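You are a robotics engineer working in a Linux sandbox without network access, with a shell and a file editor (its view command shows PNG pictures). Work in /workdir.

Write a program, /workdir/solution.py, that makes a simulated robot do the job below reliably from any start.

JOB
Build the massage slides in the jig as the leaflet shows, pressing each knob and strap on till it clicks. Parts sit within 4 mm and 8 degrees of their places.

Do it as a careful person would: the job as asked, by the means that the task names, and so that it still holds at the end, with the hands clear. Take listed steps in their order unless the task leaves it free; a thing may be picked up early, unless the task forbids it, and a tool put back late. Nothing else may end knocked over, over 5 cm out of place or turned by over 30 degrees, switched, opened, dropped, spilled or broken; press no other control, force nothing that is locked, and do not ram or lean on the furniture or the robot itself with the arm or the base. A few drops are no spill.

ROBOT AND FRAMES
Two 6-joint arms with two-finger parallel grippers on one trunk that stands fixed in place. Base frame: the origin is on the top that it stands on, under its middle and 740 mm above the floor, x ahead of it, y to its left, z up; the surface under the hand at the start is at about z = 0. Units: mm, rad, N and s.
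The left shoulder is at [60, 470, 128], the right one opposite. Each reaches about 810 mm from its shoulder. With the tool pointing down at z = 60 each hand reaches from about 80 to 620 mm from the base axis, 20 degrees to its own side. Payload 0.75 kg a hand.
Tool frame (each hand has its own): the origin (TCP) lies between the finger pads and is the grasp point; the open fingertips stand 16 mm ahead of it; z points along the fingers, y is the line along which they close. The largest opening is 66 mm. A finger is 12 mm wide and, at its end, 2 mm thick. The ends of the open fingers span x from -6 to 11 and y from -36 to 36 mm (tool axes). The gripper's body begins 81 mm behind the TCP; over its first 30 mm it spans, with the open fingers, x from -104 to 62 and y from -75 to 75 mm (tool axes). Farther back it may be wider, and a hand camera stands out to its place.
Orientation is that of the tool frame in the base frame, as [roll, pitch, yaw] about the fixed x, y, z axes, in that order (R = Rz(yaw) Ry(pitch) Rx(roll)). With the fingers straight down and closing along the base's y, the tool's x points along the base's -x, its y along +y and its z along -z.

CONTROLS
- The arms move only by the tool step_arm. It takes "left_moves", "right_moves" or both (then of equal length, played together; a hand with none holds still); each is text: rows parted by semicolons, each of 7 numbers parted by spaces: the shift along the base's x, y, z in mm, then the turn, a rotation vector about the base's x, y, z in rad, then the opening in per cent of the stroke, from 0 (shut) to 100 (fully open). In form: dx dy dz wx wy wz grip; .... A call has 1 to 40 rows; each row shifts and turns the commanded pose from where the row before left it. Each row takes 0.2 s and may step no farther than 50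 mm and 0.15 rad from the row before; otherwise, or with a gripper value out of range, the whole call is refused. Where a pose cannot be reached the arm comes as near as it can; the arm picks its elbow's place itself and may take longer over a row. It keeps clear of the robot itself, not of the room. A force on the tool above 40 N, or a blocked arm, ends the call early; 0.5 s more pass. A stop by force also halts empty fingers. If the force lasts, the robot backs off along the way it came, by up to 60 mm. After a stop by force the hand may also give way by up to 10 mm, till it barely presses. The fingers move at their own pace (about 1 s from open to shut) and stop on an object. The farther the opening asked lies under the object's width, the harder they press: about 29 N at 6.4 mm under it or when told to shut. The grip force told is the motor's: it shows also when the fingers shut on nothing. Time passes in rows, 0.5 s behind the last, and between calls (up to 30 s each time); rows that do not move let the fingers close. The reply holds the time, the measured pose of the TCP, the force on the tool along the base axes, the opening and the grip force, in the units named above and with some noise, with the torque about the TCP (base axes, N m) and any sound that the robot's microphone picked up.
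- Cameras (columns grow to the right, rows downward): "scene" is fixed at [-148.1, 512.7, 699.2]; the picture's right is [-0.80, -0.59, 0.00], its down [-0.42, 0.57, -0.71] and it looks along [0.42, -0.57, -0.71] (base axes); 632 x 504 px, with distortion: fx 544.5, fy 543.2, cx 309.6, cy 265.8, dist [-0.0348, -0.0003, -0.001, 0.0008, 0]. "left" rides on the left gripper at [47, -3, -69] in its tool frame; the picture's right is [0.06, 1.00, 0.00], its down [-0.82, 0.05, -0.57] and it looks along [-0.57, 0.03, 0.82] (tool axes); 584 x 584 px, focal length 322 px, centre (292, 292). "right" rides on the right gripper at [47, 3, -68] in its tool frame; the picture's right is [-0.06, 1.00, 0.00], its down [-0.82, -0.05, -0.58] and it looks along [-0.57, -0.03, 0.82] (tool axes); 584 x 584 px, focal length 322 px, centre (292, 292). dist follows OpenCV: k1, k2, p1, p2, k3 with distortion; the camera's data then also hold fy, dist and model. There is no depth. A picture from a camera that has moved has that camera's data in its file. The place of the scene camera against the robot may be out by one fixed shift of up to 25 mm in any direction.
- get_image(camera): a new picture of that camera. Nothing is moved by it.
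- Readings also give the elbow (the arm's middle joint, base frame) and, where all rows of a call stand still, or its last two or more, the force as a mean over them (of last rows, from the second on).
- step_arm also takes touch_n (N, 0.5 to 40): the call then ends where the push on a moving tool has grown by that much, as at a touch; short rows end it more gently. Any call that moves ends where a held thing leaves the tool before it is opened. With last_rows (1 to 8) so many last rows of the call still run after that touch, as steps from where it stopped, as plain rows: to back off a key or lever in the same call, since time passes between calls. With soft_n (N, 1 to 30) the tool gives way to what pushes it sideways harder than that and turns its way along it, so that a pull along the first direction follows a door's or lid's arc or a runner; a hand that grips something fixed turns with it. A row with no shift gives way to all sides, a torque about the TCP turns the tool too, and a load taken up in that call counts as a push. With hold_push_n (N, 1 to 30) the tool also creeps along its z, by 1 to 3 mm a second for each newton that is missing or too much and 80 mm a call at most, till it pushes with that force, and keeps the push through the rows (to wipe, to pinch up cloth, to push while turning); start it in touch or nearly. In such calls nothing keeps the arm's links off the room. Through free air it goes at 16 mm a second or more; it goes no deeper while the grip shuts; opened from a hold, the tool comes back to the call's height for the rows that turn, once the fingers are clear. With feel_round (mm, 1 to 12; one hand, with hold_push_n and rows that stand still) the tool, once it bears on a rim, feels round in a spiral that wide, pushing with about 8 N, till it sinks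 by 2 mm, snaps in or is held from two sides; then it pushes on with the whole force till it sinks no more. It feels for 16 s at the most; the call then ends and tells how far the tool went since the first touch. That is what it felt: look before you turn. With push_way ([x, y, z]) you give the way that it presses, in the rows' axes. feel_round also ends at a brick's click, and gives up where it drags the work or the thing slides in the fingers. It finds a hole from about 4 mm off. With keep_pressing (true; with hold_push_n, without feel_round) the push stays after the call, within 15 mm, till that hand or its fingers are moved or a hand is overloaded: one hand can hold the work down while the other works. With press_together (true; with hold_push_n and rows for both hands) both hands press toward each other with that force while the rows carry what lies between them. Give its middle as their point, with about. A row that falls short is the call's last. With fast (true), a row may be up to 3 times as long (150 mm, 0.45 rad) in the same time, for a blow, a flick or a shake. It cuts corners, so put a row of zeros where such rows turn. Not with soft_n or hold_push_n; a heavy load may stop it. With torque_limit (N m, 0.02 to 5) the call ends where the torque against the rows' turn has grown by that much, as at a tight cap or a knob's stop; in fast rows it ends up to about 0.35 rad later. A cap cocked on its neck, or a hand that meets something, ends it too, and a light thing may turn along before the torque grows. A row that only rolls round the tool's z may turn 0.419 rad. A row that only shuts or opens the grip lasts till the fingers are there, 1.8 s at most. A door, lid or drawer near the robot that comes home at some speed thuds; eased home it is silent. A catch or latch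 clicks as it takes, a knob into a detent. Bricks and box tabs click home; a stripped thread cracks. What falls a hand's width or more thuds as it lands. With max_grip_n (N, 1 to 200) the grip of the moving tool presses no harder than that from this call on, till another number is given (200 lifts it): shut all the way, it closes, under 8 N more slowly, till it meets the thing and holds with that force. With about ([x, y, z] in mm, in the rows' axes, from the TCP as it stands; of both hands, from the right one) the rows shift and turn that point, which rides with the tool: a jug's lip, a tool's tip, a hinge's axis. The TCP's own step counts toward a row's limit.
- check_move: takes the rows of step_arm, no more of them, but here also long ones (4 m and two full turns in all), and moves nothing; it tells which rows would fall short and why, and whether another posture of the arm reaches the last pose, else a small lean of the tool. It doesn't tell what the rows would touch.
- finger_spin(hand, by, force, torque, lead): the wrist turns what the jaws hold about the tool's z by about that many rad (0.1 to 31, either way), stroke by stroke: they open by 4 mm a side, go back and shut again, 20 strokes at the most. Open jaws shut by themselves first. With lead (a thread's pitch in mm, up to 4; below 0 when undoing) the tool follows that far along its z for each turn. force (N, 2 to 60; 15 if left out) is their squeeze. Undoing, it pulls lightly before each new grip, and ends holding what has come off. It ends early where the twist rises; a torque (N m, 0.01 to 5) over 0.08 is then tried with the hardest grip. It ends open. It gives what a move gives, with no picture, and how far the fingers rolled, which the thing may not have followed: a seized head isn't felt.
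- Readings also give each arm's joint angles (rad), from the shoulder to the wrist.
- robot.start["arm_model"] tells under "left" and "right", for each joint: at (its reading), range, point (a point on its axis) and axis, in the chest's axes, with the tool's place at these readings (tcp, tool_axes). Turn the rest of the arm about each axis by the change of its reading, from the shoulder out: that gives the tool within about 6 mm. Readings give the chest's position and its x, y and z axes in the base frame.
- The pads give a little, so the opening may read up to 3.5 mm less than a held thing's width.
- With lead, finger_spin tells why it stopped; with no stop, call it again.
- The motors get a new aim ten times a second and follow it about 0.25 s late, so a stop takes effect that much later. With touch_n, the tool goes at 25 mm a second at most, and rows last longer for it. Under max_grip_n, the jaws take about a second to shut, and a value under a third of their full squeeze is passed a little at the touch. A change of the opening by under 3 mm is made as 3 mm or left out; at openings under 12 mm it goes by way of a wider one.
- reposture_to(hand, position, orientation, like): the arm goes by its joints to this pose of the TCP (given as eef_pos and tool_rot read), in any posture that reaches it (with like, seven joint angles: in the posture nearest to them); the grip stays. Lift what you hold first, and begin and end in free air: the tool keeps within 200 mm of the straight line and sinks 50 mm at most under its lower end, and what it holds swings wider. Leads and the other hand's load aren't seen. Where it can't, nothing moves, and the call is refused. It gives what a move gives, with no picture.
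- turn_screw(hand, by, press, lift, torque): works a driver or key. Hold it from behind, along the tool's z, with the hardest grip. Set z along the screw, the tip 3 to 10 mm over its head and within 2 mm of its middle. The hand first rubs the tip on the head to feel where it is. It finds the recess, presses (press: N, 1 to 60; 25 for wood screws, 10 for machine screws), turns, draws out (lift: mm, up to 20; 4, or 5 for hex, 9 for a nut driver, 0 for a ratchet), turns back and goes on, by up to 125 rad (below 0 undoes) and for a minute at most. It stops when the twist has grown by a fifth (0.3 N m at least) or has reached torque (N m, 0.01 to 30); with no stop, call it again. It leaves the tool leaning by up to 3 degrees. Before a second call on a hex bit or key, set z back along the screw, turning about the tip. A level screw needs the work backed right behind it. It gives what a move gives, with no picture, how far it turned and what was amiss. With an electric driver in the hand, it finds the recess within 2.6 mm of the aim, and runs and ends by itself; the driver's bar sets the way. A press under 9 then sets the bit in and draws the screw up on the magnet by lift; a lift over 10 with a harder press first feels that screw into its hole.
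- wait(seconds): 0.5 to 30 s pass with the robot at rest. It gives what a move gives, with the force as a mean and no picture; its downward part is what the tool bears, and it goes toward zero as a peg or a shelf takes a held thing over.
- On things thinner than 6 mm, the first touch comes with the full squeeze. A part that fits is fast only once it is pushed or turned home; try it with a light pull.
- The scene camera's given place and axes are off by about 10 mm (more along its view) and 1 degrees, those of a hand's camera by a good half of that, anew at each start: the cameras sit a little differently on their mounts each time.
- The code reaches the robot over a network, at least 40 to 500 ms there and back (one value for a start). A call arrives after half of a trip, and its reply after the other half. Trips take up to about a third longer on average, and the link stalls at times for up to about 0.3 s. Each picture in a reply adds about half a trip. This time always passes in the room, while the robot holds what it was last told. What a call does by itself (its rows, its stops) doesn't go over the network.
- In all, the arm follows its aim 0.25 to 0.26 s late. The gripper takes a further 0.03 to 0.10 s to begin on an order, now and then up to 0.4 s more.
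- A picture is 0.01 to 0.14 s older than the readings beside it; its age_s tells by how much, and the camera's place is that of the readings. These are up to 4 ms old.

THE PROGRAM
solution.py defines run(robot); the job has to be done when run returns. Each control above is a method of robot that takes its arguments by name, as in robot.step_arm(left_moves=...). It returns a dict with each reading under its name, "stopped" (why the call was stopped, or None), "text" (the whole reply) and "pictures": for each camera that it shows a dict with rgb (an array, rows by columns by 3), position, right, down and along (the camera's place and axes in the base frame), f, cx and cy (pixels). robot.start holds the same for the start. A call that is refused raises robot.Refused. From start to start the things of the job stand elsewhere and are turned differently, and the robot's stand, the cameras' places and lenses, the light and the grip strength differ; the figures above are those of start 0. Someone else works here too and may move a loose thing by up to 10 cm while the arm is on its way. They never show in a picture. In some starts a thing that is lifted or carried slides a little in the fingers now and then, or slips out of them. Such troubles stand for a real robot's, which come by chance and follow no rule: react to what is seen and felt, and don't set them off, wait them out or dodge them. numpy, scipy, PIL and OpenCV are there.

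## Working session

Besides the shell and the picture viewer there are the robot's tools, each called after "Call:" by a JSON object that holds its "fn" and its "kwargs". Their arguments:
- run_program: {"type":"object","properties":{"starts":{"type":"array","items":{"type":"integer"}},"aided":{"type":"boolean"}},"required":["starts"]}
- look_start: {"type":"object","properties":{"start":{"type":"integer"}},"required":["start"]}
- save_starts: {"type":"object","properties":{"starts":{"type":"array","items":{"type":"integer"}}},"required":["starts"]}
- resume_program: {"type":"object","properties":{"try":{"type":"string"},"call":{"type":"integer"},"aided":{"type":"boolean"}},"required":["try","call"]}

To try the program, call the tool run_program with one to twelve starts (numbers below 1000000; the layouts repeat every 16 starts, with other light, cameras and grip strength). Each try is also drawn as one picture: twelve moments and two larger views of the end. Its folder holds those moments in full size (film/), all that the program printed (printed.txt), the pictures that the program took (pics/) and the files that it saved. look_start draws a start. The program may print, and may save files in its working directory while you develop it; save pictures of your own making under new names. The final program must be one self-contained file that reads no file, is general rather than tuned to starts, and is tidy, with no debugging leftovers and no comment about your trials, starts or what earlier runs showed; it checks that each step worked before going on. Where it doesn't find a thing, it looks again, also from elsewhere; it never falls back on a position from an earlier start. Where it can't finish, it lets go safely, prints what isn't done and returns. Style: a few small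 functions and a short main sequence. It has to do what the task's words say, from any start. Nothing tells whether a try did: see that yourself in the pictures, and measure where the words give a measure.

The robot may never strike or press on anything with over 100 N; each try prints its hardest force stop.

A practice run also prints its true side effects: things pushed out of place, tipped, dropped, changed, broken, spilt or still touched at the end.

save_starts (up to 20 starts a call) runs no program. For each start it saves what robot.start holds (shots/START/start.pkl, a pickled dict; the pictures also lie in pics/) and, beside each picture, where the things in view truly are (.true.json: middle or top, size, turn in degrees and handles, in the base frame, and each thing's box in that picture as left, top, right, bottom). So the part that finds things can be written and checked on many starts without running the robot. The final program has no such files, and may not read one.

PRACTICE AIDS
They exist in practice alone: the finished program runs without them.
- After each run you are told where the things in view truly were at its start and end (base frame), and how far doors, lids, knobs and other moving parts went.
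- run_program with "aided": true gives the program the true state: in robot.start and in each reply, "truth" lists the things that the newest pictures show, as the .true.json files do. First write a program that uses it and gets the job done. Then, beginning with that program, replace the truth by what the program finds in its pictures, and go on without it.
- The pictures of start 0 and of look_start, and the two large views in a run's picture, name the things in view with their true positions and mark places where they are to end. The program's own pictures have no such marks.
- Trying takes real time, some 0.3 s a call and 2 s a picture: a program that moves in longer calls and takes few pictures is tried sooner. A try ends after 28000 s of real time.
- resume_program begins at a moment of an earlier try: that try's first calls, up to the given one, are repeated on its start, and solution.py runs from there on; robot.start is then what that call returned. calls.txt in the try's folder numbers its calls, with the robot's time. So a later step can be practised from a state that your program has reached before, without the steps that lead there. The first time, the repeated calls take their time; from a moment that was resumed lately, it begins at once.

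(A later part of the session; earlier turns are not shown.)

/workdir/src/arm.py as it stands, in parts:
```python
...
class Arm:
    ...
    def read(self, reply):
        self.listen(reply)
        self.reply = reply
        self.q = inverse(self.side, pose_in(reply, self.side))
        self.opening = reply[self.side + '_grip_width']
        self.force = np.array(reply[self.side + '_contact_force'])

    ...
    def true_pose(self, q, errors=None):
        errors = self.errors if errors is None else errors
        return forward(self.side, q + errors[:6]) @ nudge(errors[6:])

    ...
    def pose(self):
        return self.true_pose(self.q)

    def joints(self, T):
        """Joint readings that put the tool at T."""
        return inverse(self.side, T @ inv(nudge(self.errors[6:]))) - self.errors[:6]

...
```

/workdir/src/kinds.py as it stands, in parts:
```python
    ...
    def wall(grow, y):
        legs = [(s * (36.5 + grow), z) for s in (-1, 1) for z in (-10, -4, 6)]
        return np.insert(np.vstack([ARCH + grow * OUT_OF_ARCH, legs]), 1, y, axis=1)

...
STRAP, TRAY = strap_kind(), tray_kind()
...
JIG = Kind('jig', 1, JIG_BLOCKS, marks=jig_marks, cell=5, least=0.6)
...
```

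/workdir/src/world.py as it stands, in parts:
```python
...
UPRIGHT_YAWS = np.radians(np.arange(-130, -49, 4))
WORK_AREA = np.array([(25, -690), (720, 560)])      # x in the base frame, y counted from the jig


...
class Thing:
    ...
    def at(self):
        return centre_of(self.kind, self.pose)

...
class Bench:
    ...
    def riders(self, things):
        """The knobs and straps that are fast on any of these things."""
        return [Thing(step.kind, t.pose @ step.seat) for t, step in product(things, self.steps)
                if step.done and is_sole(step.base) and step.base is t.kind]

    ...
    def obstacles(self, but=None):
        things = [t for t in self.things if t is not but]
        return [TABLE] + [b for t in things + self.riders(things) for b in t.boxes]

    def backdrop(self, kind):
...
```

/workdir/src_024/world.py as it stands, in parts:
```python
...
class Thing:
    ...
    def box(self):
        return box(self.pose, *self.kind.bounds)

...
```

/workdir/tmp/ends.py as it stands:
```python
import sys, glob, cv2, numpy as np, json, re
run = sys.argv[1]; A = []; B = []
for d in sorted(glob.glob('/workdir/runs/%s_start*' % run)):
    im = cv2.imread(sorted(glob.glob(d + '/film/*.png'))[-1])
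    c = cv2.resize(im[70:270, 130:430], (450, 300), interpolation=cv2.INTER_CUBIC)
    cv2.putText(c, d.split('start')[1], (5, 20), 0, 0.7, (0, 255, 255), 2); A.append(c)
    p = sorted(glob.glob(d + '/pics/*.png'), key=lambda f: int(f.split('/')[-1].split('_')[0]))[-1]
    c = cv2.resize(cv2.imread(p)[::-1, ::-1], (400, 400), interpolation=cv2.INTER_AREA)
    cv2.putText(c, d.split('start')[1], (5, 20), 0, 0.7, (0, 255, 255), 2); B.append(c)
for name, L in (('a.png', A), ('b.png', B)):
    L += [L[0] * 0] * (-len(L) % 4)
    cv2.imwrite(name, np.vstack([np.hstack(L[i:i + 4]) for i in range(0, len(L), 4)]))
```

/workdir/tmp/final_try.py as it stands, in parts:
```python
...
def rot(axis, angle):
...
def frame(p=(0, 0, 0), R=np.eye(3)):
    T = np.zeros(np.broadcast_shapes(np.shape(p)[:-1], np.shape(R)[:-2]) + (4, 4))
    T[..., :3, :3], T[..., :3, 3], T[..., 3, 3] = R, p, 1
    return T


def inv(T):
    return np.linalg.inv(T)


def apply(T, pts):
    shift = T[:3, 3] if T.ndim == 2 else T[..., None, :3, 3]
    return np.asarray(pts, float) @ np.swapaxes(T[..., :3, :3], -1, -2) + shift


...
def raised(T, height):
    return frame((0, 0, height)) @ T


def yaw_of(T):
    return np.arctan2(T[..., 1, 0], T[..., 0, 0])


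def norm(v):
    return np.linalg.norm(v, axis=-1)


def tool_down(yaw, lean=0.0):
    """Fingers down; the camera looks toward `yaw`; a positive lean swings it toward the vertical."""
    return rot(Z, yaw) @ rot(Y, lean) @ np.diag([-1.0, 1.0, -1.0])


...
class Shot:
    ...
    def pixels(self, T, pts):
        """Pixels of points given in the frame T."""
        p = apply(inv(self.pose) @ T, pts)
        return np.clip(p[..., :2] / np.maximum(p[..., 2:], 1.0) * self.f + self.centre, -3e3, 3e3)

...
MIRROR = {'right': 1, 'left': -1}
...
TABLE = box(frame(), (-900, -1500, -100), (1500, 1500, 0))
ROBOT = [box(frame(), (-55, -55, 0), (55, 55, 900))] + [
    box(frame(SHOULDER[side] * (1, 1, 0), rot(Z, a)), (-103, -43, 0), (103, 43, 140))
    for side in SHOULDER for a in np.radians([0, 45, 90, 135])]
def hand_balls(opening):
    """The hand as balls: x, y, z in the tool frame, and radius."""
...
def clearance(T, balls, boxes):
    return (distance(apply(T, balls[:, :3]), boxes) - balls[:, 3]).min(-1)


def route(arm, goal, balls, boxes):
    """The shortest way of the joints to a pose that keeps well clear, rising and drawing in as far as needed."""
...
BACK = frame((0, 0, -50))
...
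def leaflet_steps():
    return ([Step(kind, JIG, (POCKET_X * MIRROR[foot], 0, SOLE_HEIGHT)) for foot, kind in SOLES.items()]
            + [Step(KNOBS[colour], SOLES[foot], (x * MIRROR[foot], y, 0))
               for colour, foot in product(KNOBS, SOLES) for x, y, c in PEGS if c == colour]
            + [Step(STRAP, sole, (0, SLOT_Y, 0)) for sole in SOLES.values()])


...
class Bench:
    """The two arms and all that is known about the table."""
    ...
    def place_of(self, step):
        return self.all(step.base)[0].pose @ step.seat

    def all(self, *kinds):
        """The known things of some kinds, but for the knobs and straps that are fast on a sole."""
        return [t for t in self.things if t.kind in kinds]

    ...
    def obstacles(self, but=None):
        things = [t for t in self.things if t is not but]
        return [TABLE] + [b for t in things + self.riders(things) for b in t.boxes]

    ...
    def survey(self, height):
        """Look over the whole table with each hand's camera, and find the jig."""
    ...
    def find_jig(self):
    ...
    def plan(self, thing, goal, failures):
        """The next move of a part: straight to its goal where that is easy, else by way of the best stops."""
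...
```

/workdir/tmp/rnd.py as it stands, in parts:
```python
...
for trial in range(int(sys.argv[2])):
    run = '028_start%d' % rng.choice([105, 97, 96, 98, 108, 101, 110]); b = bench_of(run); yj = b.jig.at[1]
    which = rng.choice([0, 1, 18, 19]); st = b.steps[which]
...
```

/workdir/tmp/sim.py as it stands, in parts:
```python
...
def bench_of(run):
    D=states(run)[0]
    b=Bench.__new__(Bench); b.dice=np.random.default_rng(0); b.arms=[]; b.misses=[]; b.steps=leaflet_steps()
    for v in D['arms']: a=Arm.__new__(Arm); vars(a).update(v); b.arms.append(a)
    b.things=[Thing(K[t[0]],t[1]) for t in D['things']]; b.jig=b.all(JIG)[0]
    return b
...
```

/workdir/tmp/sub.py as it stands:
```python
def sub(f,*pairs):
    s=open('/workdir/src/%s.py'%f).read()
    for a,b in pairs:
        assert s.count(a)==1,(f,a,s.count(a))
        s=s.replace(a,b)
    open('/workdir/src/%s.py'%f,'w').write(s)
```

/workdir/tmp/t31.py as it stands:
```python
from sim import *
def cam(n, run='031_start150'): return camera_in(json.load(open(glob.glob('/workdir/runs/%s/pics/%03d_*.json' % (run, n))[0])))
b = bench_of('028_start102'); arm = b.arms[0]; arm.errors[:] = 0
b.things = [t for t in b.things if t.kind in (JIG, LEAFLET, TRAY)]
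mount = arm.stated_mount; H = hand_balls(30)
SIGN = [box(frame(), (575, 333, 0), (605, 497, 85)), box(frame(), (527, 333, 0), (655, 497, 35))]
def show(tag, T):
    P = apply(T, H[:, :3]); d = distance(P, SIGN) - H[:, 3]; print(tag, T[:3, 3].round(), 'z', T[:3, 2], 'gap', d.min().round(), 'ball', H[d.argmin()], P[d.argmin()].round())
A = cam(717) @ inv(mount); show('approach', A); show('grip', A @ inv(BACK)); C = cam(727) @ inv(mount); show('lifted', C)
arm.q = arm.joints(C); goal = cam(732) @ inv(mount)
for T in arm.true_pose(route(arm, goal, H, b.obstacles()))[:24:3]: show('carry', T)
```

```bash
cd /workdir/tmp; python3 sim.py > sim_before.txt & 
cd /workdir/tmp; sleep 8; cp -r ../src ../src_031; python3 - <<'E'
from sub import sub
sub('world.py',
("""WORK_AREA = np.array([(25, -690), (720, 560)])      # x in the base frame, y counted from the jig
""","""
# Where the parts may lie, and what is to be kept clear of beyond that: the next station, the higher things at the back
# of it, and the wall. Lowest and highest corners, with y counted from the jig.
WORK_AREA = np.array([(25, -690), (720, 560)])
KEEP_OUT = [((120, 580, 0), (760, 1300, 30)), ((505, 510, 0), (760, 1300, 115)), ((765, -900, 0), (900, 1300, 900))]
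"""),
("""        return [TABLE] + [b for t in things + self.riders(things) for b in t.boxes]
""","""        beyond = [box(frame((0, self.jig.at[1], 0)), *block) for block in KEEP_OUT if self.jig]
        return [TABLE] + beyond + [b for t in things + self.riders(things) for b in t.boxes]
"""))
E
cat sub.py; diff ../src/world.py ../src_031/world.py; python3 sim.py > sim_after.txt; wait; paste -d'\n' sim_before.txt sim_after.txt
```

```text
def sub(f,*pairs):
    s=open('/workdir/src/%s.py'%f).read()
    for a,b in pairs:
        assert s.count(a)==1,(f,a,s.count(a))
        s=s.replace(a,b)
    open('/workdir/src/%s.py'%f,'w').write(s)
018_start0 yj -104 0:r3 1:l0 6:l0@150,55,0>r0 7:l0@150,55,0>r0 12:l1 13:l1 17:l1 18:r36@219,-605,25>r48@470,-624,13>r0 19:l59@230,313,25>l48@110,-184,13>r0 20s
018_start0 yj -104 0:r3 1:l0 6:l0@150,55,0>r0 7:l0@150,55,0>r0 12:l1 13:l1 17:l1 18:r36@219,-605,25>r48@470,-624,13>r0 19:l59@230,313,25>l48@110,-184,13>r0 20s
018_start5 yj -294 0:r3 1:r1 18:r51@150,-694,13>r0 19:l55@481,124,25>r46@110,-694,13>r0 13s
018_start5 yj -294 0:r3 1:r1 18:r51@150,-694,13>r0 19:l55@481,124,25>r46@110,-694,13>r0 13s
020_start13 yj -198 0:r0 1:l3@110,201,22>r1 18:r46@230,-598,13>r0 19:l51@110,-118,13>r0 10s
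020_start13 yj -198 0:r0 1:l3@110,201,22>r1 18:r46@230,-598,13>r0 19:l51@110,-118,13>r0 11s
020_start17 yj -52 0:r0 1:l0 7:l1 18:r46@270,-532,13>r0 19:l9@328,387,25>l52@470,227,13>l0 13s
020_start17 yj -52 0:r0 1:l0 7:l1 18:r46@270,-532,13>r0 19:l9@328,387,25>l52@470,227,13>l0 13s
020_start18 yj -147 0:r0 1:l0@150,252,22>l2 7:l0@150,92,0>r0 12:r1 13:r1 14:r1 16:r1 17:l0@150,92,0>r0 18:r50@230,-627,13>r0 19:l47@110,-227,13>r0 16s
020_start18 yj -147 0:r0 1:l0@150,252,22>l2 7:l0@150,92,0>r0 12:r1 13:r1 14:r1 16:r1 17:l0@150,92,0>r0 18:r50@230,-627,13>r0 19:l47@110,-227,13>r0 15s
020_start19 yj -101 0:r3 1:l0 5:l4@190,258,0>l0 7:l0@110,-101,0>r0 13:r1 14:r4@350,-621,0>r0 16:l1 17:l1 18:r33@481,-560,25>r46@270,-541,13>r0 19:l48@110,-181,13>r0 22s
020_start19 yj -101 0:r3 1:l0 5:l4@190,258,0>l0 7:l0@110,-101,0>r0 13:r1 14:r4@350,-621,0>r0 16:l1 17:l1 18:r33@481,-560,25>r46@270,-541,13>r0 19:l48@110,-181,13>r0 22s
020_start20 yj -101 0:r0 1:l0 7:l0@110,-101,0>r0 12:l1 13:r1 17:l1 18:r47@270,-621,13>r0 19:l9@99,237,25>r46@270,-541,13>r0 14s
020_start20 yj -101 0:r0 1:l0 7:l0@110,-101,0>r0 12:l1 13:r1 17:l1 18:r47@270,-621,13>r0 19:l9@99,237,25>r46@270,-541,13>r0 14s
020_start22 yj -201 0:r0 1:l1@110,-201,22>r3 18:r39@441,-740,25>r46@110,-721,13>r0 19:l52@110,-161,13>r0 13s
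020_start22 yj -201 0:r0 1:l1@110,-201,22>r3 18:r39@441,-740,25>r46@110,-721,13>r0 19:l52@110,-161,13>r0 14s
020_start23 yj -97 0:r0 1:l0 6:l1 7:l0@150,62,0>r0 13:l1 17:l1 18:r50@230,-617,13>r0 19:l30@110,204,25>r50@230,-617,13>r0 15s
020_start23 yj -97 0:r0 1:l0 6:l1 7:l0@150,62,0>r0 13:l1 17:l1 18:r50@230,-617,13>r0 19:l30@110,204,25>r50@230,-617,13>r0 16s
020_start24 yj -95 0:r0 1:l0 6:l1 7:l0@150,-95,0>r0 13:r1 17:l1 18:r47@390,-495,13>r0 19:l50@270,344,13>l1 11s
020_start24 yj -95 0:r0 1:l0 6:l1 7:l0@150,-95,0>r0 13:r1 17:l1 18:r47@390,-495,13>r0 19:l50@270,344,13>l1 12s
020_start26 yj -109 0:r3 1:l0 6:r1 7:l0@150,90,0>r0 12:l1 13:l1 16:l1 17:l1 18:r50@270,-549,13>r0 19:l48@110,-189,13>r0 11s
020_start26 yj -109 0:r3 1:l0 6:r1 7:l0@150,90,0>r0 12:l1 13:l1 16:l1 17:l1 18:r50@270,-549,13>r0 19:l48@110,-189,13>r0 11s
020_start27 yj -99 0:r0 1:l0 6:l1 7:l0@150,60,0>r0 12:l1 13:l1 17:l1 18:r3@250,-608,25>r52@470,-619,13>r0 19:l51@110,100,13>r1 15s
020_start27 yj -99 0:r0 1:l0 6:l1 7:l0@150,60,0>r0 12:l1 13:l1 17:l1 18:r3@250,-608,25>r52@470,-619,13>r0 19:l51@110,100,13>r1 15s
020_start28 yj -201 0:r9@230,-721,22>r0 1:l3@150,118,22>r0 7:l0@150,-1,0>r0 13:r1 14:r1 17:r1 18:r39@481,-700,25>r46@110,-681,13>r0 19:l46@150,78,13>r0 17s
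020_start28 yj -201 0:r9@230,-721,22>r0 1:l3@150,118,22>r0 7:l0@150,-1,0>r0 13:r1 14:r1 17:r1 18:r39@481,-700,25>r46@110,-681,13>r0 19:l46@150,78,13>r0 17s
020_start30 yj -301 0:r0 1:l0@230,98,22>r0 8:r4@310,-741,0>r0 14:r1!8 18:r42@219,-721,25>r48@470,-741,13>r0 19:l59@281,158,25>r46@110,-701,13>r0 23s
020_start30 yj -301 0:r0 1:l0@230,98,22>r0 8:r4@310,-741,0>r0 14:r1!8 18:r42@219,-721,25>r48@470,-741,13>r0 19:l59@281,158,25>r46@110,-701,13>r0 23sTraceback (most recent call last):
  File "<stdin>", line 2, in <module>
  File "/workdir/tmp/sub.py", line 2, in sub
    s=open('/workdir/src/%s.py'%f).read()
      ~~~~^^^^^^^^^^^^^^^^^^^^^^^^
FileNotFoundError: [Errno 2] No such file or directory: '/workdir/src/world.py.py'
```

```bash
cd /workdir/tmp; python3 - <<'E'
from sub import sub
sub('world',
("""WORK_AREA = np.array([(25, -690), (720, 560)])      # x in the base frame, y counted from the jig
""","""
# Where the parts may lie, and what is to be kept clear of beyond that: the next station, the higher things at the back
# of it, and the wall. Lowest and highest corners, with y counted from the jig.
WORK_AREA = np.array([(25, -690), (720, 560)])
KEEP_OUT = [((120, 580, 0), (760, 1300, 30)), ((505, 510, 0), (760, 1300, 115)), ((765, -900, 0), (900, 1300, 900))]
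"""),
("""        return [TABLE] + [b for t in things + self.riders(things) for b in t.boxes]
""","""        beyond = [box(frame((0, self.jig.at[1], 0)), *block) for block in KEEP_OUT if self.jig]
        return [TABLE] + beyond + [b for t in things + self.riders(things) for b in t.boxes]
"""))
E
diff ../src/world.py ../src_031/world.py
python3 sim.py 018_start0 018_start5 020_start13 020_start17 020_start18 020_start19 020_start20 > a1.txt & python3 sim.py 020_start22 020_start23 020_start24 020_start26 020_start27 020_start28 020_start30 028_start102 028_start105 > a2.txt; wait; cat a1.txt a2.txt > sim_after.txt; diff <(sed 's/ [0-9]*s$//' sim_before.txt) <(sed 's/ [0-9]*s$//' sim_after.txt)
```

```text
8,12c8
< 
< # Where the parts may lie, and what is to be kept clear of beyond that: the next station, the higher things at the back
< # of it, and the wall. Lowest and highest corners, with y counted from the jig.
< WORK_AREA = np.array([(25, -690), (720, 560)])
< KEEP_OUT = [((120, 580, 0), (760, 1300, 30)), ((505, 510, 0), (760, 1300, 115)), ((765, -900, 0), (900, 1300, 900))]
---
> WORK_AREA = np.array([(25, -690), (720, 560)])      # x in the base frame, y counted from the jig
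93,94c89
<         beyond = [box(frame((0, self.jig.at[1], 0)), *block) for block in KEEP_OUT if self.jig]
<         return [TABLE] + beyond + [b for t in things + self.riders(things) for b in t.boxes]
---
>         return [TABLE] + [b for t in things + self.riders(things) for b in t.boxes]
1,2c1,2
< 018_start0 yj -104 0:r3 1:l0 6:l0@150,55,0>r0 7:l0@150,55,0>r0 12:l1 13:l1 17:l1 18:r36@219,-605,25>r48@470,-624,13>r0 19:l59@230,313,25>l48@110,-184,13>r0
< 018_start5 yj -294 0:r3 1:r1 18:r51@150,-694,13>r0 19:l55@481,124,25>r46@110,-694,13>r0
---
> 018_start0 yj -104 0:r3 1:l0 6:l0@150,55,0>r0 7:l0@150,55,0>r0 12:l1 13:l1 17:l1 18:r36@219,-605,25>r48@470,-624,13>r0 19:l39@288,335,25>l48@110,-184,13>r0
> 018_start5 yj -294 0:r3 1:r1 18:r51@150,-694,13>r0 19:l55@321,164,25>r50@110,-694,13>r0
4,5c4,5
< 020_start17 yj -52 0:r0 1:l0 7:l1 18:r46@270,-532,13>r0 19:l9@328,387,25>l52@470,227,13>l0
< 020_start18 yj -147 0:r0 1:l0@150,252,22>l2 7:l0@150,92,0>r0 12:r1 13:r1 14:r1 16:r1 17:l0@150,92,0>r0 18:r50@230,-627,13>r0 19:l47@110,-227,13>r0
---
> 020_start17 yj -52 0:r0 1:l0 7:l1 18:r46@270,-532,13>r0 19:l9@408,347,25>l51@470,227,13>l0
> 020_start18 yj -147 0:r0 1:l0@150,252,22>l2 7:l0@150,92,0>r0 12:r1 13:r1 14:r1 16:r1 17:l0@150,92,0>r0 18:r46@270,-627,13>r0 19:l45@110,-147,13>r0
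8c8
< 020_start22 yj -201 0:r0 1:l1@110,-201,22>r3 18:r39@441,-740,25>r46@110,-721,13>r0 19:l52@110,-161,13>r0
---
> 020_start22 yj -201 0:r0 1:l1@110,-201,22>r3 18:r39@470,-703,25>r46@190,-641,13>r0 19:l3@190,220,25>r46@110,-681,13>r0
11c11
< 020_start26 yj -109 0:r3 1:l0 6:r1 7:l0@150,90,0>r0 12:l1 13:l1 16:l1 17:l1 18:r50@270,-549,13>r0 19:l48@110,-189,13>r0
---
> 020_start26 yj -109 0:r3 1:l0 6:r1 7:l0@150,90,0>r0 12:l1 13:l1 16:l1 17:l1 18:r50@270,-549,13>r0 19:l52@110,-189,13>r0
13,14c13,16
< 020_start28 yj -201 0:r9@230,-721,22>r0 1:l3@150,118,22>r0 7:l0@150,-1,0>r0 13:r1 14:r1 17:r1 18:r39@481,-700,25>r46@110,-681,13>r0 19:l46@150,78,13>r0
< 020_start30 yj -301 0:r0 1:l0@230,98,22>r0 8:r4@310,-741,0>r0 14:r1!8 18:r42@219,-721,25>r48@470,-741,13>r0 19:l59@281,158,25>r46@110,-701,13>r0
---
> 020_start28 yj -201 0:r9@230,-721,22>r0 1:l3@150,118,22>r0 7:l0@150,-1,0>r0 13:r1 14:r1 17:r1 18:r39@481,-700,25>r46@110,-681,13>r0 19:l45@150,38,13>r0
> 020_start30 yj -301 0:r0 1:l0@230,98,22>r0 8:r4@310,-741,0>r0 14:r1!8 18:r42@219,-721,25>r48@470,-741,13>r0 19:l59@321,158,25>r46@110,-701,13>r0
> 028_start102 yj -200 0:r0 1:l0@190,119,22>r0 18:r39@481,-699,25>r46@310,-600,13>r0 19:l9@270,221,25>r46@110,-680,13>r0
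> 028_start105 yj -1 0:r0 1:l0 18:r46@270,-521,13>r0 19:l46@270,438,13>l0
```

```bash
cd /workdir/tmp; cat > t34.py <<'E'
"""Least gap of the left hand to the measured sign, over grips and routes, for the left strap and sole shifted at random."""
from sim import *
rng=np.random.default_rng(int(sys.argv[1])); worst=[]
for trial in range(int(sys.argv[2])):
    run='028_start%d'%rng.choice([96,98,101,102,104,108,110,99]); b=bench_of(run); yj=b.jig.at[1]
    SIGN=[box(frame((0,yj,0)),(570,535,0),(600,720,95)),box(frame((0,yj,0)),(530,535,0),(650,720,45))]
    st=b.steps[19 if trial%3 else 1]
    if st.kind is STRAP:
        for s in b.steps[:18]:
            t=b.all(s.kind)[0]; t.pose=b.place_of(s); s.done=True; s.base is JIG or b.things.remove(t)
        t=max(b.all(STRAP),key=lambda t:t.at[1])
    else: t=b.all(st.kind)[0]
    first=t.pose
    while True:
        d=rng.uniform(-100,100,2)
        if norm(d)>100: continue
        t.pose=frame((*d,0))@first
        if clearance(t.pose,np.array(st.kind.balls,float),[x for i,x in enumerate(b.obstacles(t)) if i>3]+SIGN+ROBOT)>8 and t.at[0]<690: break
    at=t.at; goal=b.place_of(st); g=1e9; o=[]
    for k in range(6):
        try: h=b.plan(t,goal,0)
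        except Trouble: o.append('NO WAY'); break
        arm=h.arm; H=hand_balls(h.grip.opening); park=frame((280,-MIRROR[arm.side]*620,320),tool_down(0)); arm.q=arm.joints(park)
        A=t.pose@h.local; Ts=[*arm.true_pose(route(arm,A@BACK,H,b.obstacles())),A,raised(A,40)]
        arm.q=arm.joints(raised(A,40)); Ts+=[*arm.true_pose(route(arm,raised(h.target@h.local,35),H,b.obstacles(t))),h.target@h.local,h.target@h.local@BACK]
        g=min(g,clearance(np.array(Ts),H,SIGN).min()); t.pose=h.target; o.append(arm.side[0]+str([x is h.grip for x in st.kind.grips].index(True)))
        if h.last: break
    worst.append(g)
    if g<25 or 'NO WAY' in o: print(run,st.kind.name,(at-(0,yj,0)).round(),o,'gap %d'%g,flush=True)
print(np.sort(worst).round()[:12])
E
timeout 560 python3 t34.py 1 45 > a1.txt 2>&1 & timeout 560 python3 t34.py 2 45 > a2.txt 2>&1; wait; cat a1.txt a2.txt
```

```text
028_start104 left sole [527. 460.  12.] ['NO WAY'] gap 1000000000
[36. 36. 37. 43. 44. 49. 50. 52. 56. 56. 60. 61.]
[40. 47. 47. 48. 50. 55. 56. 57. 57. 60. 65. 68.]
```

```bash
cd /workdir/tmp; cat > t35.py <<'E'
"""Layout 8: the left sole shifted toward the sign. Is there a plan, and what gap does it keep?"""
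import sim
from sim import *
import lib
b=bench_of('028_start104'); yj=b.jig.at[1]; st=b.steps[1]; t=b.all(st.kind)[0]; first=t.pose; goal=b.place_of(st)
print(t.at-(0,yj,0),np.degrees(yaw_of(first)))
SIGN=[box(frame((0,yj,0)),(570,540,0),(600,720,95)),box(frame((0,yj,0)),(530,540,0),(650,720,45))]
sets={'old':[], 'wide':list(KEEP_OUT),
 'narrow':[KEEP_OUT[0],((520,520,0),(700,1300,60)),((555,520,0),(620,1300,110)),KEEP_OUT[2]]}
for d in [(18,71),(0,100),(50,70),(70,70),(100,0),(-50,80),(30,40),(60,40)]:
    t.pose=frame((*d,0))@first; row=[]
    own=clearance(t.pose,np.array(st.kind.balls,float),SIGN)
    for name,ko in sets.items():
        lib.KEEP_OUT[:]=ko
        try:
            h=b.plan(t,goal,0); A=t.pose@h.local
            row.append('%s: %s%d cost %.0f gap %d'%(name,h.arm.side[0],[x is h.grip for x in st.kind.grips].index(True),h.cost,clearance(np.array([A,A@BACK]),hand_balls(66),SIGN).min()))
        except Trouble: row.append(name+': none')
    print(d,'sole gap %d'%own,' | '.join(row),flush=True)
E
python3 t35.py
```

```text
[509.33 391.83  11.88] 90.23350277444379
(18, 71) sole gap 39 old: l3 cost 1 gap 1 | wide: none | narrow: l11 cost 41 gap 14
(0, 100) sole gap 16 old: l3 cost 1 gap -10 | wide: none | narrow: none
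(50, 70) sole gap 32 old: l3 cost 1 gap 2 | wide: none | narrow: none
(70, 70) sole gap 32 old: l3 cost 1 gap 11 | wide: none | narrow: none
(100, 0) sole gap 102 old: l8 cost 10 gap 70 | wide: l8 cost 10 gap 70 | narrow: l8 cost 10 gap 70
(-50, 80) sole gap 36 old: l3 cost 1 gap 21 | wide: l8 cost 10 gap 44 | narrow: l3 cost 2 gap 21
(30, 40) sole gap 63 old: l3 cost 1 gap 32 | wide: l3 cost 4 gap 32 | narrow: l3 cost 1 gap 32
(60, 40) sole gap 62 old: l3 cost 1 gap 34 | wide: l3 cost 4 gap 34 | narrow: l3 cost 1 gap 34
```

```bash
cd /workdir/tmp; cat ../src/calib.py; sed -n 1,75p ../src/vis.py
```

```text
# ---------------------------------------------------------------- what the readings are out by

ERROR_SPREAD = np.array([0.03] * 6 + [1.0] * 3 + [0.008] * 3)
Sighting = namedtuple('Sighting', 'q seen weight level')


def note(shot, kind, T, level=np.nan):
    """Keep a good fit for the calibration: of the jig, or of a loose flat thing whose height `level` is known."""
    found = fit(shot, T, kind.marks, [15] * 3 + [0.06] * 3, (4, 3, 2))
    if found.share > 0.7 and found.count > 170:
        blur = 4 * inv(found.weight) + np.diag([0.5] * 3 + [0.003] * 3) ** 2
        shot.arm.sightings.append(Sighting(shot.q, inv(shot.pose) @ found.pose, blur, level))


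def calibrate(arms, jig):
    """Set the arms' errors so that all sightings agree. Gives the jig's pose."""
    sets = []
    for arm in arms:
        if arm.sightings:
            q, seen, blur, level = map(np.array, zip(*arm.sightings))
            loose = np.isfinite(level)
            blur[loose] += np.diag([1e6, 1e6, 0, 0, 0, 1e3])
            sets.append((arm, q, arm.mount @ seen, np.linalg.cholesky(inv(blur)), loose, np.where(loose, level, 0)))

    def jig_at(x):
        return frame((x[0], x[1], JIG_HEIGHT), rot(Z, x[2]))

    def misfit(x):
        out = []
        for (arm, q, seen, weight, loose, level), errors in zip(sets, x[3:].reshape(-1, 12)):
            T = arm.true_pose(q, errors) @ seen
            flat = frame(np.c_[T[:, :2, 3], level], rot(Z, yaw_of(T)))
            out += [np.einsum('ni,nij->nj', gap(T, np.where(loose[:, None, None], flat, jig_at(x))), weight).ravel(),
                    errors / ERROR_SPREAD]
        return np.concatenate(out)

    start = np.r_[jig[:2, 3], yaw_of(jig), np.ravel([s[0].errors for s in sets])]
    x = optimize.least_squares(misfit, start, loss='soft_l1', f_scale=2.0, x_scale='jac', max_nfev=25).x
    for (arm, *_), errors in zip(sets, x[3:].reshape(-1, 12)):
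        arm.errors = errors
    LOG('  calibration', len(misfit(x)) // 6, abs(misfit(x)).max(), misfit(x).std())
    return jig_at(x)


# ---------------------------------------------------------------- pictures and model fitting

BRIGHT, DARK, WARM = (1 / 3, 1 / 3, 1 / 3), (-1 / 3, -1 / 3, -1 / 3), (1, 0, -1)
ANY_CHANGE = np.eye(3) - 0.2
TONES = {       # conditions on a pixel's shares of red, green and blue, on its brightness and on that around it
    'tan': lambda r, g, b, v, around: [(r - b - 0.27) / 0.1, (g - 0.75) / 0.08, (r - g - 0.05) / 0.05],
    'dark': lambda r, g, b, v, around: [(85 - v) / 20, (0.35 - abs(r - b)) / 0.1],
    'red': lambda r, g, b, v, around: [(r - g - 0.6) / 0.2, (0.25 - g + b) / 0.1],
    'green': lambda r, g, b, v, around: [(g - r - 0.3) / 0.15],
    'white': lambda r, g, b, v, around: [(0.04 - b + r) / 0.04, (0.2 - r + b) / 0.05, (v - 120) / 25, (v - around) / 4],
    'tray': lambda r, g, b, v, around: [(b - r - 0.06) / 0.04, (0.4 - b + r) / 0.1, (v - 75) / 15, (175 - v) / 15]}
Fit = namedtuple('Fit', 'pose share count weight shot')


class Shot:
    """A hand camera's picture, balanced so that the table looks grey, with the camera's pose in the base frame."""

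    def __init__(self, pic, arm, q):
        self.arm, self.q, self.opening, self.raw = arm, q, arm.opening, pic['rgb']
        self.f, self.centre = pic['f'], np.array([pic['cx'], pic['cy']]) - 0.5
        self.develop()

    def develop(self):
        """Apply what is known by now about the arm and its camera."""
        self.tool = self.arm.true_pose(self.q)
        self.pose = self.tool @ self.arm.mount
        self.free = np.ones(self.raw.shape[:2], np.uint8)
        for s in (-1, 1):
            corners = self.pixels(self.tool, finger_points(self.opening, s)).astype(np.int32)
            cv2.fillConvexPoly(self.free, cv2.convexHull(corners), 0)
        self.free = cv2.erode(self.free, np.ones((7, 7), np.uint8), borderValue=0)
        self.rgb = self.raw / np.float32(self.arm.white)
        self.rgb *= 185 / np.percentile(self.rgb[self.free > 0][::7].mean(1), 80)

    def without(self, shapes, tones=()):
        """The same picture with some (solid, pose) and some tones left out."""
        other = copy(self)
        masks = [solid.mask(self, T) for solid, T in shapes] + [self.tone(name) > 0 for name in tones]
        hidden = sum(masks, np.zeros_like(self.free))
        other.free = self.free * (cv2.dilate(hidden, np.ones((7, 7), np.uint8)) == 0)
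        return other

    def tone(self, name):
        """How far each pixel is of that tone, from -1 to 1; 0 where the fingers are in the way."""
        rgb = cv2.GaussianBlur(self.rgb, (0, 0), 1.0)
        v = rgb.mean(2)
        around = ndimage.uniform_filter(v, int(28 * self.f / self.pose[2, 3]))
        conditions = TONES[name](*np.moveaxis(rgb, 2, 0) / (v + 8), v, around)
        return (np.clip(np.min(conditions, 0), -1, 1) * self.free).astype(np.float32)

    def pixels(self, T, pts):
        """Pixels of points given in the frame T."""
        p = apply(inv(self.pose) @ T, pts)
        return np.clip(p[..., :2] / np.maximum(p[..., 2:], 1.0) * self.f + self.centre, -3e3, 3e3)

    def at(self, image, uv, border=cv2.BORDER_REPLICATE):
        uv = uv.astype(np.float32)
        return cv2.remap(image, uv[..., 0], uv[..., 1], cv2.INTER_LINEAR, borderMode=border)

    def sees(self, uv):
        u, v = np.moveaxis(np.rint(uv).astype(int).clip(0, np.array(self.free.shape[::-1]) - 1), -1, 0)
        return self.free[v, u] > 0

    def on_plane(self, uv, z):
        ray = self.pose[:3, :3] @ np.r_[(np.asarray(uv) - self.centre) / self.f, 1]
        return self.pose[:3, 3] + ray * (z - self.pose[2, 3]) / min(ray[2], -1e-3)

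    def from_above(self, image, z, xs, ys):
        """The image as it would lie on the level z, on a grid of x (rows) and y (columns)."""
        pts = np.stack(np.broadcast_arrays(xs[:, None], ys[None], z), -1)
        return self.at(image, self.pixels(np.eye(4), pts), cv2.BORDER_CONSTANT)
```

```bash
cd /workdir/tmp; cat > t36.py <<'E'
"""The sign's place in each layout, from its red heading, with calibrated survey pictures."""
from sim import *
for n in map(int,sys.argv[1:]):
    S,arms=survey(n)
    b=Bench.__new__(Bench); b.arms=list(arms.values()); b.shots=S; b.steps=leaflet_steps(); b.misses=[]
    b.find_jig(); yj=b.jig.at[1]; out=[]
    for s in S:
        # resample on the sign's plane
        ys=np.arange(480,760,1.0); ts=np.arange(-30,140,1.0)
        P=np.array([539,0,6.])+ts[:,None,None]*np.array([.5,0,.866])+(ys+yj)[None,:,None]*np.array([0,1,0])
        uv=s.pixels(np.eye(4),P)
        if (apply(inv(s.pose),P)[...,2]<10).any(): continue
        free=s.at(s.free,uv,cv2.BORDER_CONSTANT)>0; rgb=s.at(s.rgb,uv)
        red=(rgb[...,0]-rgb[...,1]>45)&(rgb[...,0]>110)&free&(abs(rgb[...,1]-rgb[...,2])<25)
        red[:70]=0; red[135:]=0; red[:,238:]=0
        if free[75:125,50:235].mean()>.97 and red.sum()>300:
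            r,c=np.nonzero(red); out.append((ys[0]+np.percentile(c,1),ts[0]+np.median(r)))
    print(n,'yj %d'%yj,np.round(out).tolist(),flush=True)
E
python3 t36.py 0 1 2 3 4 5 6 7 > a1.txt 2>&1 & python3 t36.py 8 9 10 11 12 13 14 15 > a2.txt 2>&1; wait; cat a1.txt a2.txt
```

```text
0 yj -105 [[557.0, 79.0]]
1 yj -51 [[572.0, 75.0], [571.0, 76.0], [571.0, 76.0]]
2 yj -146 [[567.0, 74.0]]
3 yj -103 [[570.0, 82.0], [569.0, 76.0]]
4 yj -106 [[580.0, 79.0], [569.0, 79.0]]
5 yj -296 [[559.0, 75.0], [560.0, 68.0]]
6 yj -208 [[566.0, 70.0], [562.0, 89.0], [560.0, 78.0]]
7 yj -96 [[568.0, 69.0], [569.0, 71.0]]
8 yj -103 [[595.0, 79.0], [577.0, 81.0]]
9 yj -1 [[567.0, 76.0], [567.0, 78.0], [565.0, 79.0]]
10 yj -108 [[561.0, 93.0]]
11 yj -98 [[565.0, 79.0]]
12 yj -202 [[561.0, 87.0], [557.0, 74.0], [567.0, 79.0]]
13 yj -197 [[557.0, 71.0]]
14 yj -307 [[598.0, 73.0], [589.0, 77.0]]
15 yj -4 [[561.0, 81.0], [560.0, 81.0], [557.0, 83.0]]
```

```bash
cd /workdir/tmp; sed -i 's/^SIGN = .*/SIGN = [box(frame((539, 0, 6), rot(Y, 0.5236)), (-2, 349, 0), (2, 510, 101)), box(frame(), (539, 349, 0), (620, 510, 6))]/' t31.py; python3 t31.py; grep -n "" ../runs/031_start150/calls.txt | sed -n '712,735p' | cut -c1-170
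```

```text
approach [551. 209.  91.] z [-0.29 -0.62 -0.73] gap -1.0 ball [ -84.   12. -105.   25.] [599. 333. 110.]
grip [537. 178.  54.] z [-0.29 -0.62 -0.73] gap 10.0 ball [ -60.    0. -145.   40.] [599. 306. 119.]
lifted [536. 178.  86.] z [-0.32 -0.61 -0.73] gap 23.0 ball [ -84.   12. -105.   25.] [585. 302. 105.]
carry [536. 178.  86.] z [-0.32 -0.61 -0.73] gap 23.0 ball [ -84.   12. -105.   25.] [585. 302. 105.]
carry [523. 139.  84.] z [-0.29 -0.57 -0.77] gap 70.0 ball [ -84.   12. -105.   25.] [585. 256. 111.]
carry [508. 102.  82.] z [-0.25 -0.53 -0.81] gap 117.0 ball [ -60.    0. -145.   40.] [584. 209. 167.]
carry [490.  65.  80.] z [-0.2  -0.5  -0.84] gap 165.0 ball [ -60.    0. -145.   40.] [568. 162. 176.]
carry [470.  30.  78.] z [-0.16 -0.48 -0.86] gap 214.0 ball [ -60.    0. -145.   40.] [547. 115. 184.]
carry [446.  -5.  75.] z [-0.11 -0.47 -0.88] gap 264.0 ball [ -60.    0. -145.   40.] [520.  69. 192.]
carry [419. -38.  73.] z [-0.06 -0.47 -0.88] gap 307.0 ball [   0.   55. -100.   25.] [428.  57. 136.]
carry [390. -71.  71.] z [-0.01 -0.48 -0.88] gap 345.0 ball [   0.   55. -100.   25.] [406.  24. 133.]
712:712 1371.8 s step_arm
713:713 1372.8 s step_arm
714:714 1372.9 s get_image
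715:715 1374.0 s step_arm
716:716 1375.0 s step_arm
717:717 1376.0 s step_arm
718:718 1376.9 s step_arm
719:719 1377.9 s step_arm
720:720 1378.9 s step_arm
721:721 1379.9 s step_arm
722:722 1381.1 s step_arm
723:723 1382.3 s step_arm
724:724 1383.5 s step_arm
725:725 1384.7 s step_arm
726:726 1385.6 s step_arm
727:727 1387.2 s step_arm
728:728 1388.8 s step_arm
729:729 1397.7 s step_arm
```

```bash
cd /workdir/tmp; cat pv.py; ls ../runs/031_start150/pics | awk -F_ '$1>=700 && $1<=760' | grep png | tr '\n' ' '
```

```text
import sys, glob, cv2, numpy as np
L = []
for a in sys.argv[1:]:
    run, ns = a.split(':')
    for n in ns.split(','):
        f = glob.glob('/workdir/runs/%s/pics/%03d_*.png' % (run, int(n)))[0]
        c = cv2.resize(cv2.imread(f)[::-1, ::-1], (360, 360), interpolation=cv2.INTER_AREA)
        cv2.putText(c, run[9:] + ':' + n, (5, 20), 0, 0.6, (0, 255, 255), 2); L.append(c)
L += [L[0] * 0] * (-len(L) % 4)
cv2.imwrite('m.png', np.vstack([np.hstack(L[i:i + 4]) for i in range(0, len(L), 4)]))
717_left.png 727_left.png 732_left.png 744_left.png 749_right.png 755_right.png 760_right.png 
```

```bash
cd /workdir/tmp; python3 - <<'E'
from sub import sub
sub('world',
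("""# Where the parts may lie, and what is to be kept clear of beyond that: the next station, the higher things at the back
# of it, and the wall. Lowest and highest corners, with y counted from the jig.
""","""# Where the parts may lie, and what is to be kept well clear of there: the next station, its sign, and the wall.
# Each is given by its lowest and its highest corner, with y counted from the jig.
"""),
("((505, 510, 0), (760, 1300, 115))","((535, 525, 0), (630, 1300, 110))"))
s=open('t35.py').read()
s=s.replace("SIGN=[box(frame((0,yj,0)),(570,540,0),(600,720,95)),box(frame((0,yj,0)),(530,540,0),(650,720,45))]","SIGN=[box(frame((539,yj,6),rot(Y,.5236)),(-2,549,0),(2,710,101)),box(frame((0,yj,0)),(539,549,0),(620,710,6))]")
open('t35.py','w').write(s)
s=open('t34.py').read()
s=s.replace("SIGN=[box(frame((0,yj,0)),(570,535,0),(600,720,95)),box(frame((0,yj,0)),(530,535,0),(650,720,45))]","SIGN=[box(frame((539,yj,6),rot(Y,.5236)),(-2,549,0),(2,710,101)),box(frame((0,yj,0)),(539,549,0),(620,710,6))]")
open('t34.py','w').write(s)
E
python3 t35.py > a1.txt & timeout 500 python3 t34.py 3 45 > a2.txt 2>&1; wait; cat a1.txt a2.txt
```

```text
[509.33 391.83  11.88] 90.23350277444379
(18, 71) sole gap 50 old: l3 cost 1 gap 11 | wide: l3 cost 37 gap 11 | narrow: l11 cost 41 gap 25
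(0, 100) sole gap 26 old: l3 cost 1 gap 0 | wide: l11 cost 40 gap 14 | narrow: none
(50, 70) sole gap 41 old: l3 cost 1 gap 16 | wide: l3 cost 36 gap 16 | narrow: none
(70, 70) sole gap 41 old: l3 cost 1 gap 27 | wide: l3 cost 36 gap 27 | narrow: none
(100, 0) sole gap 111 old: l8 cost 10 gap 80 | wide: l8 cost 10 gap 80 | narrow: l8 cost 10 gap 80
(-50, 80) sole gap 45 old: l3 cost 1 gap 44 | wide: l3 cost 1 gap 44 | narrow: l3 cost 2 gap 44
(30, 40) sole gap 74 old: l3 cost 1 gap 41 | wide: l3 cost 1 gap 41 | narrow: l3 cost 1 gap 41
(60, 40) sole gap 71 old: l3 cost 1 gap 47 | wide: l3 cost 1 gap 47 | narrow: l3 cost 1 gap 47
[36. 36. 36. 39. 48. 55. 57. 59. 61. 63. 63. 63.]
```

```bash
cd /workdir; python3 final.py; cp solution.py tmp/final_v3.py; diff tmp/final_v2.py solution.py; cd tmp; python3 ends.py 031
```

```text
1651 lines
big find_marks 30
unused in leaflet_marks {'shot', 'T'}
big calibrate 27
unused in marks {'rough'}
undefined set()
1078c1078,1082
< WORK_AREA = np.array([(25, -690), (720, 560)])      # x in the base frame, y counted from the jig
---
> 
> # Where the parts may lie, and what is to be kept well clear of there: the next station, its sign, and the wall.
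> # Each is given by its lowest and its highest corner, with y counted from the jig.
> WORK_AREA = np.array([(25, -690), (720, 560)])
> KEEP_OUT = [((120, 580, 0), (760, 1300, 30)), ((535, 525, 0), (630, 1300, 110)), ((765, -900, 0), (900, 1300, 900))]
1159c1163,1164
<         return [TABLE] + [b for t in things + self.riders(things) for b in t.boxes]
---
>         beyond = [box(frame((0, self.jig.at[1], 0)), *block) for block in KEEP_OUT if self.jig]
>         return [TABLE] + beyond + [b for t in things + self.riders(things) for b in t.boxes]
```

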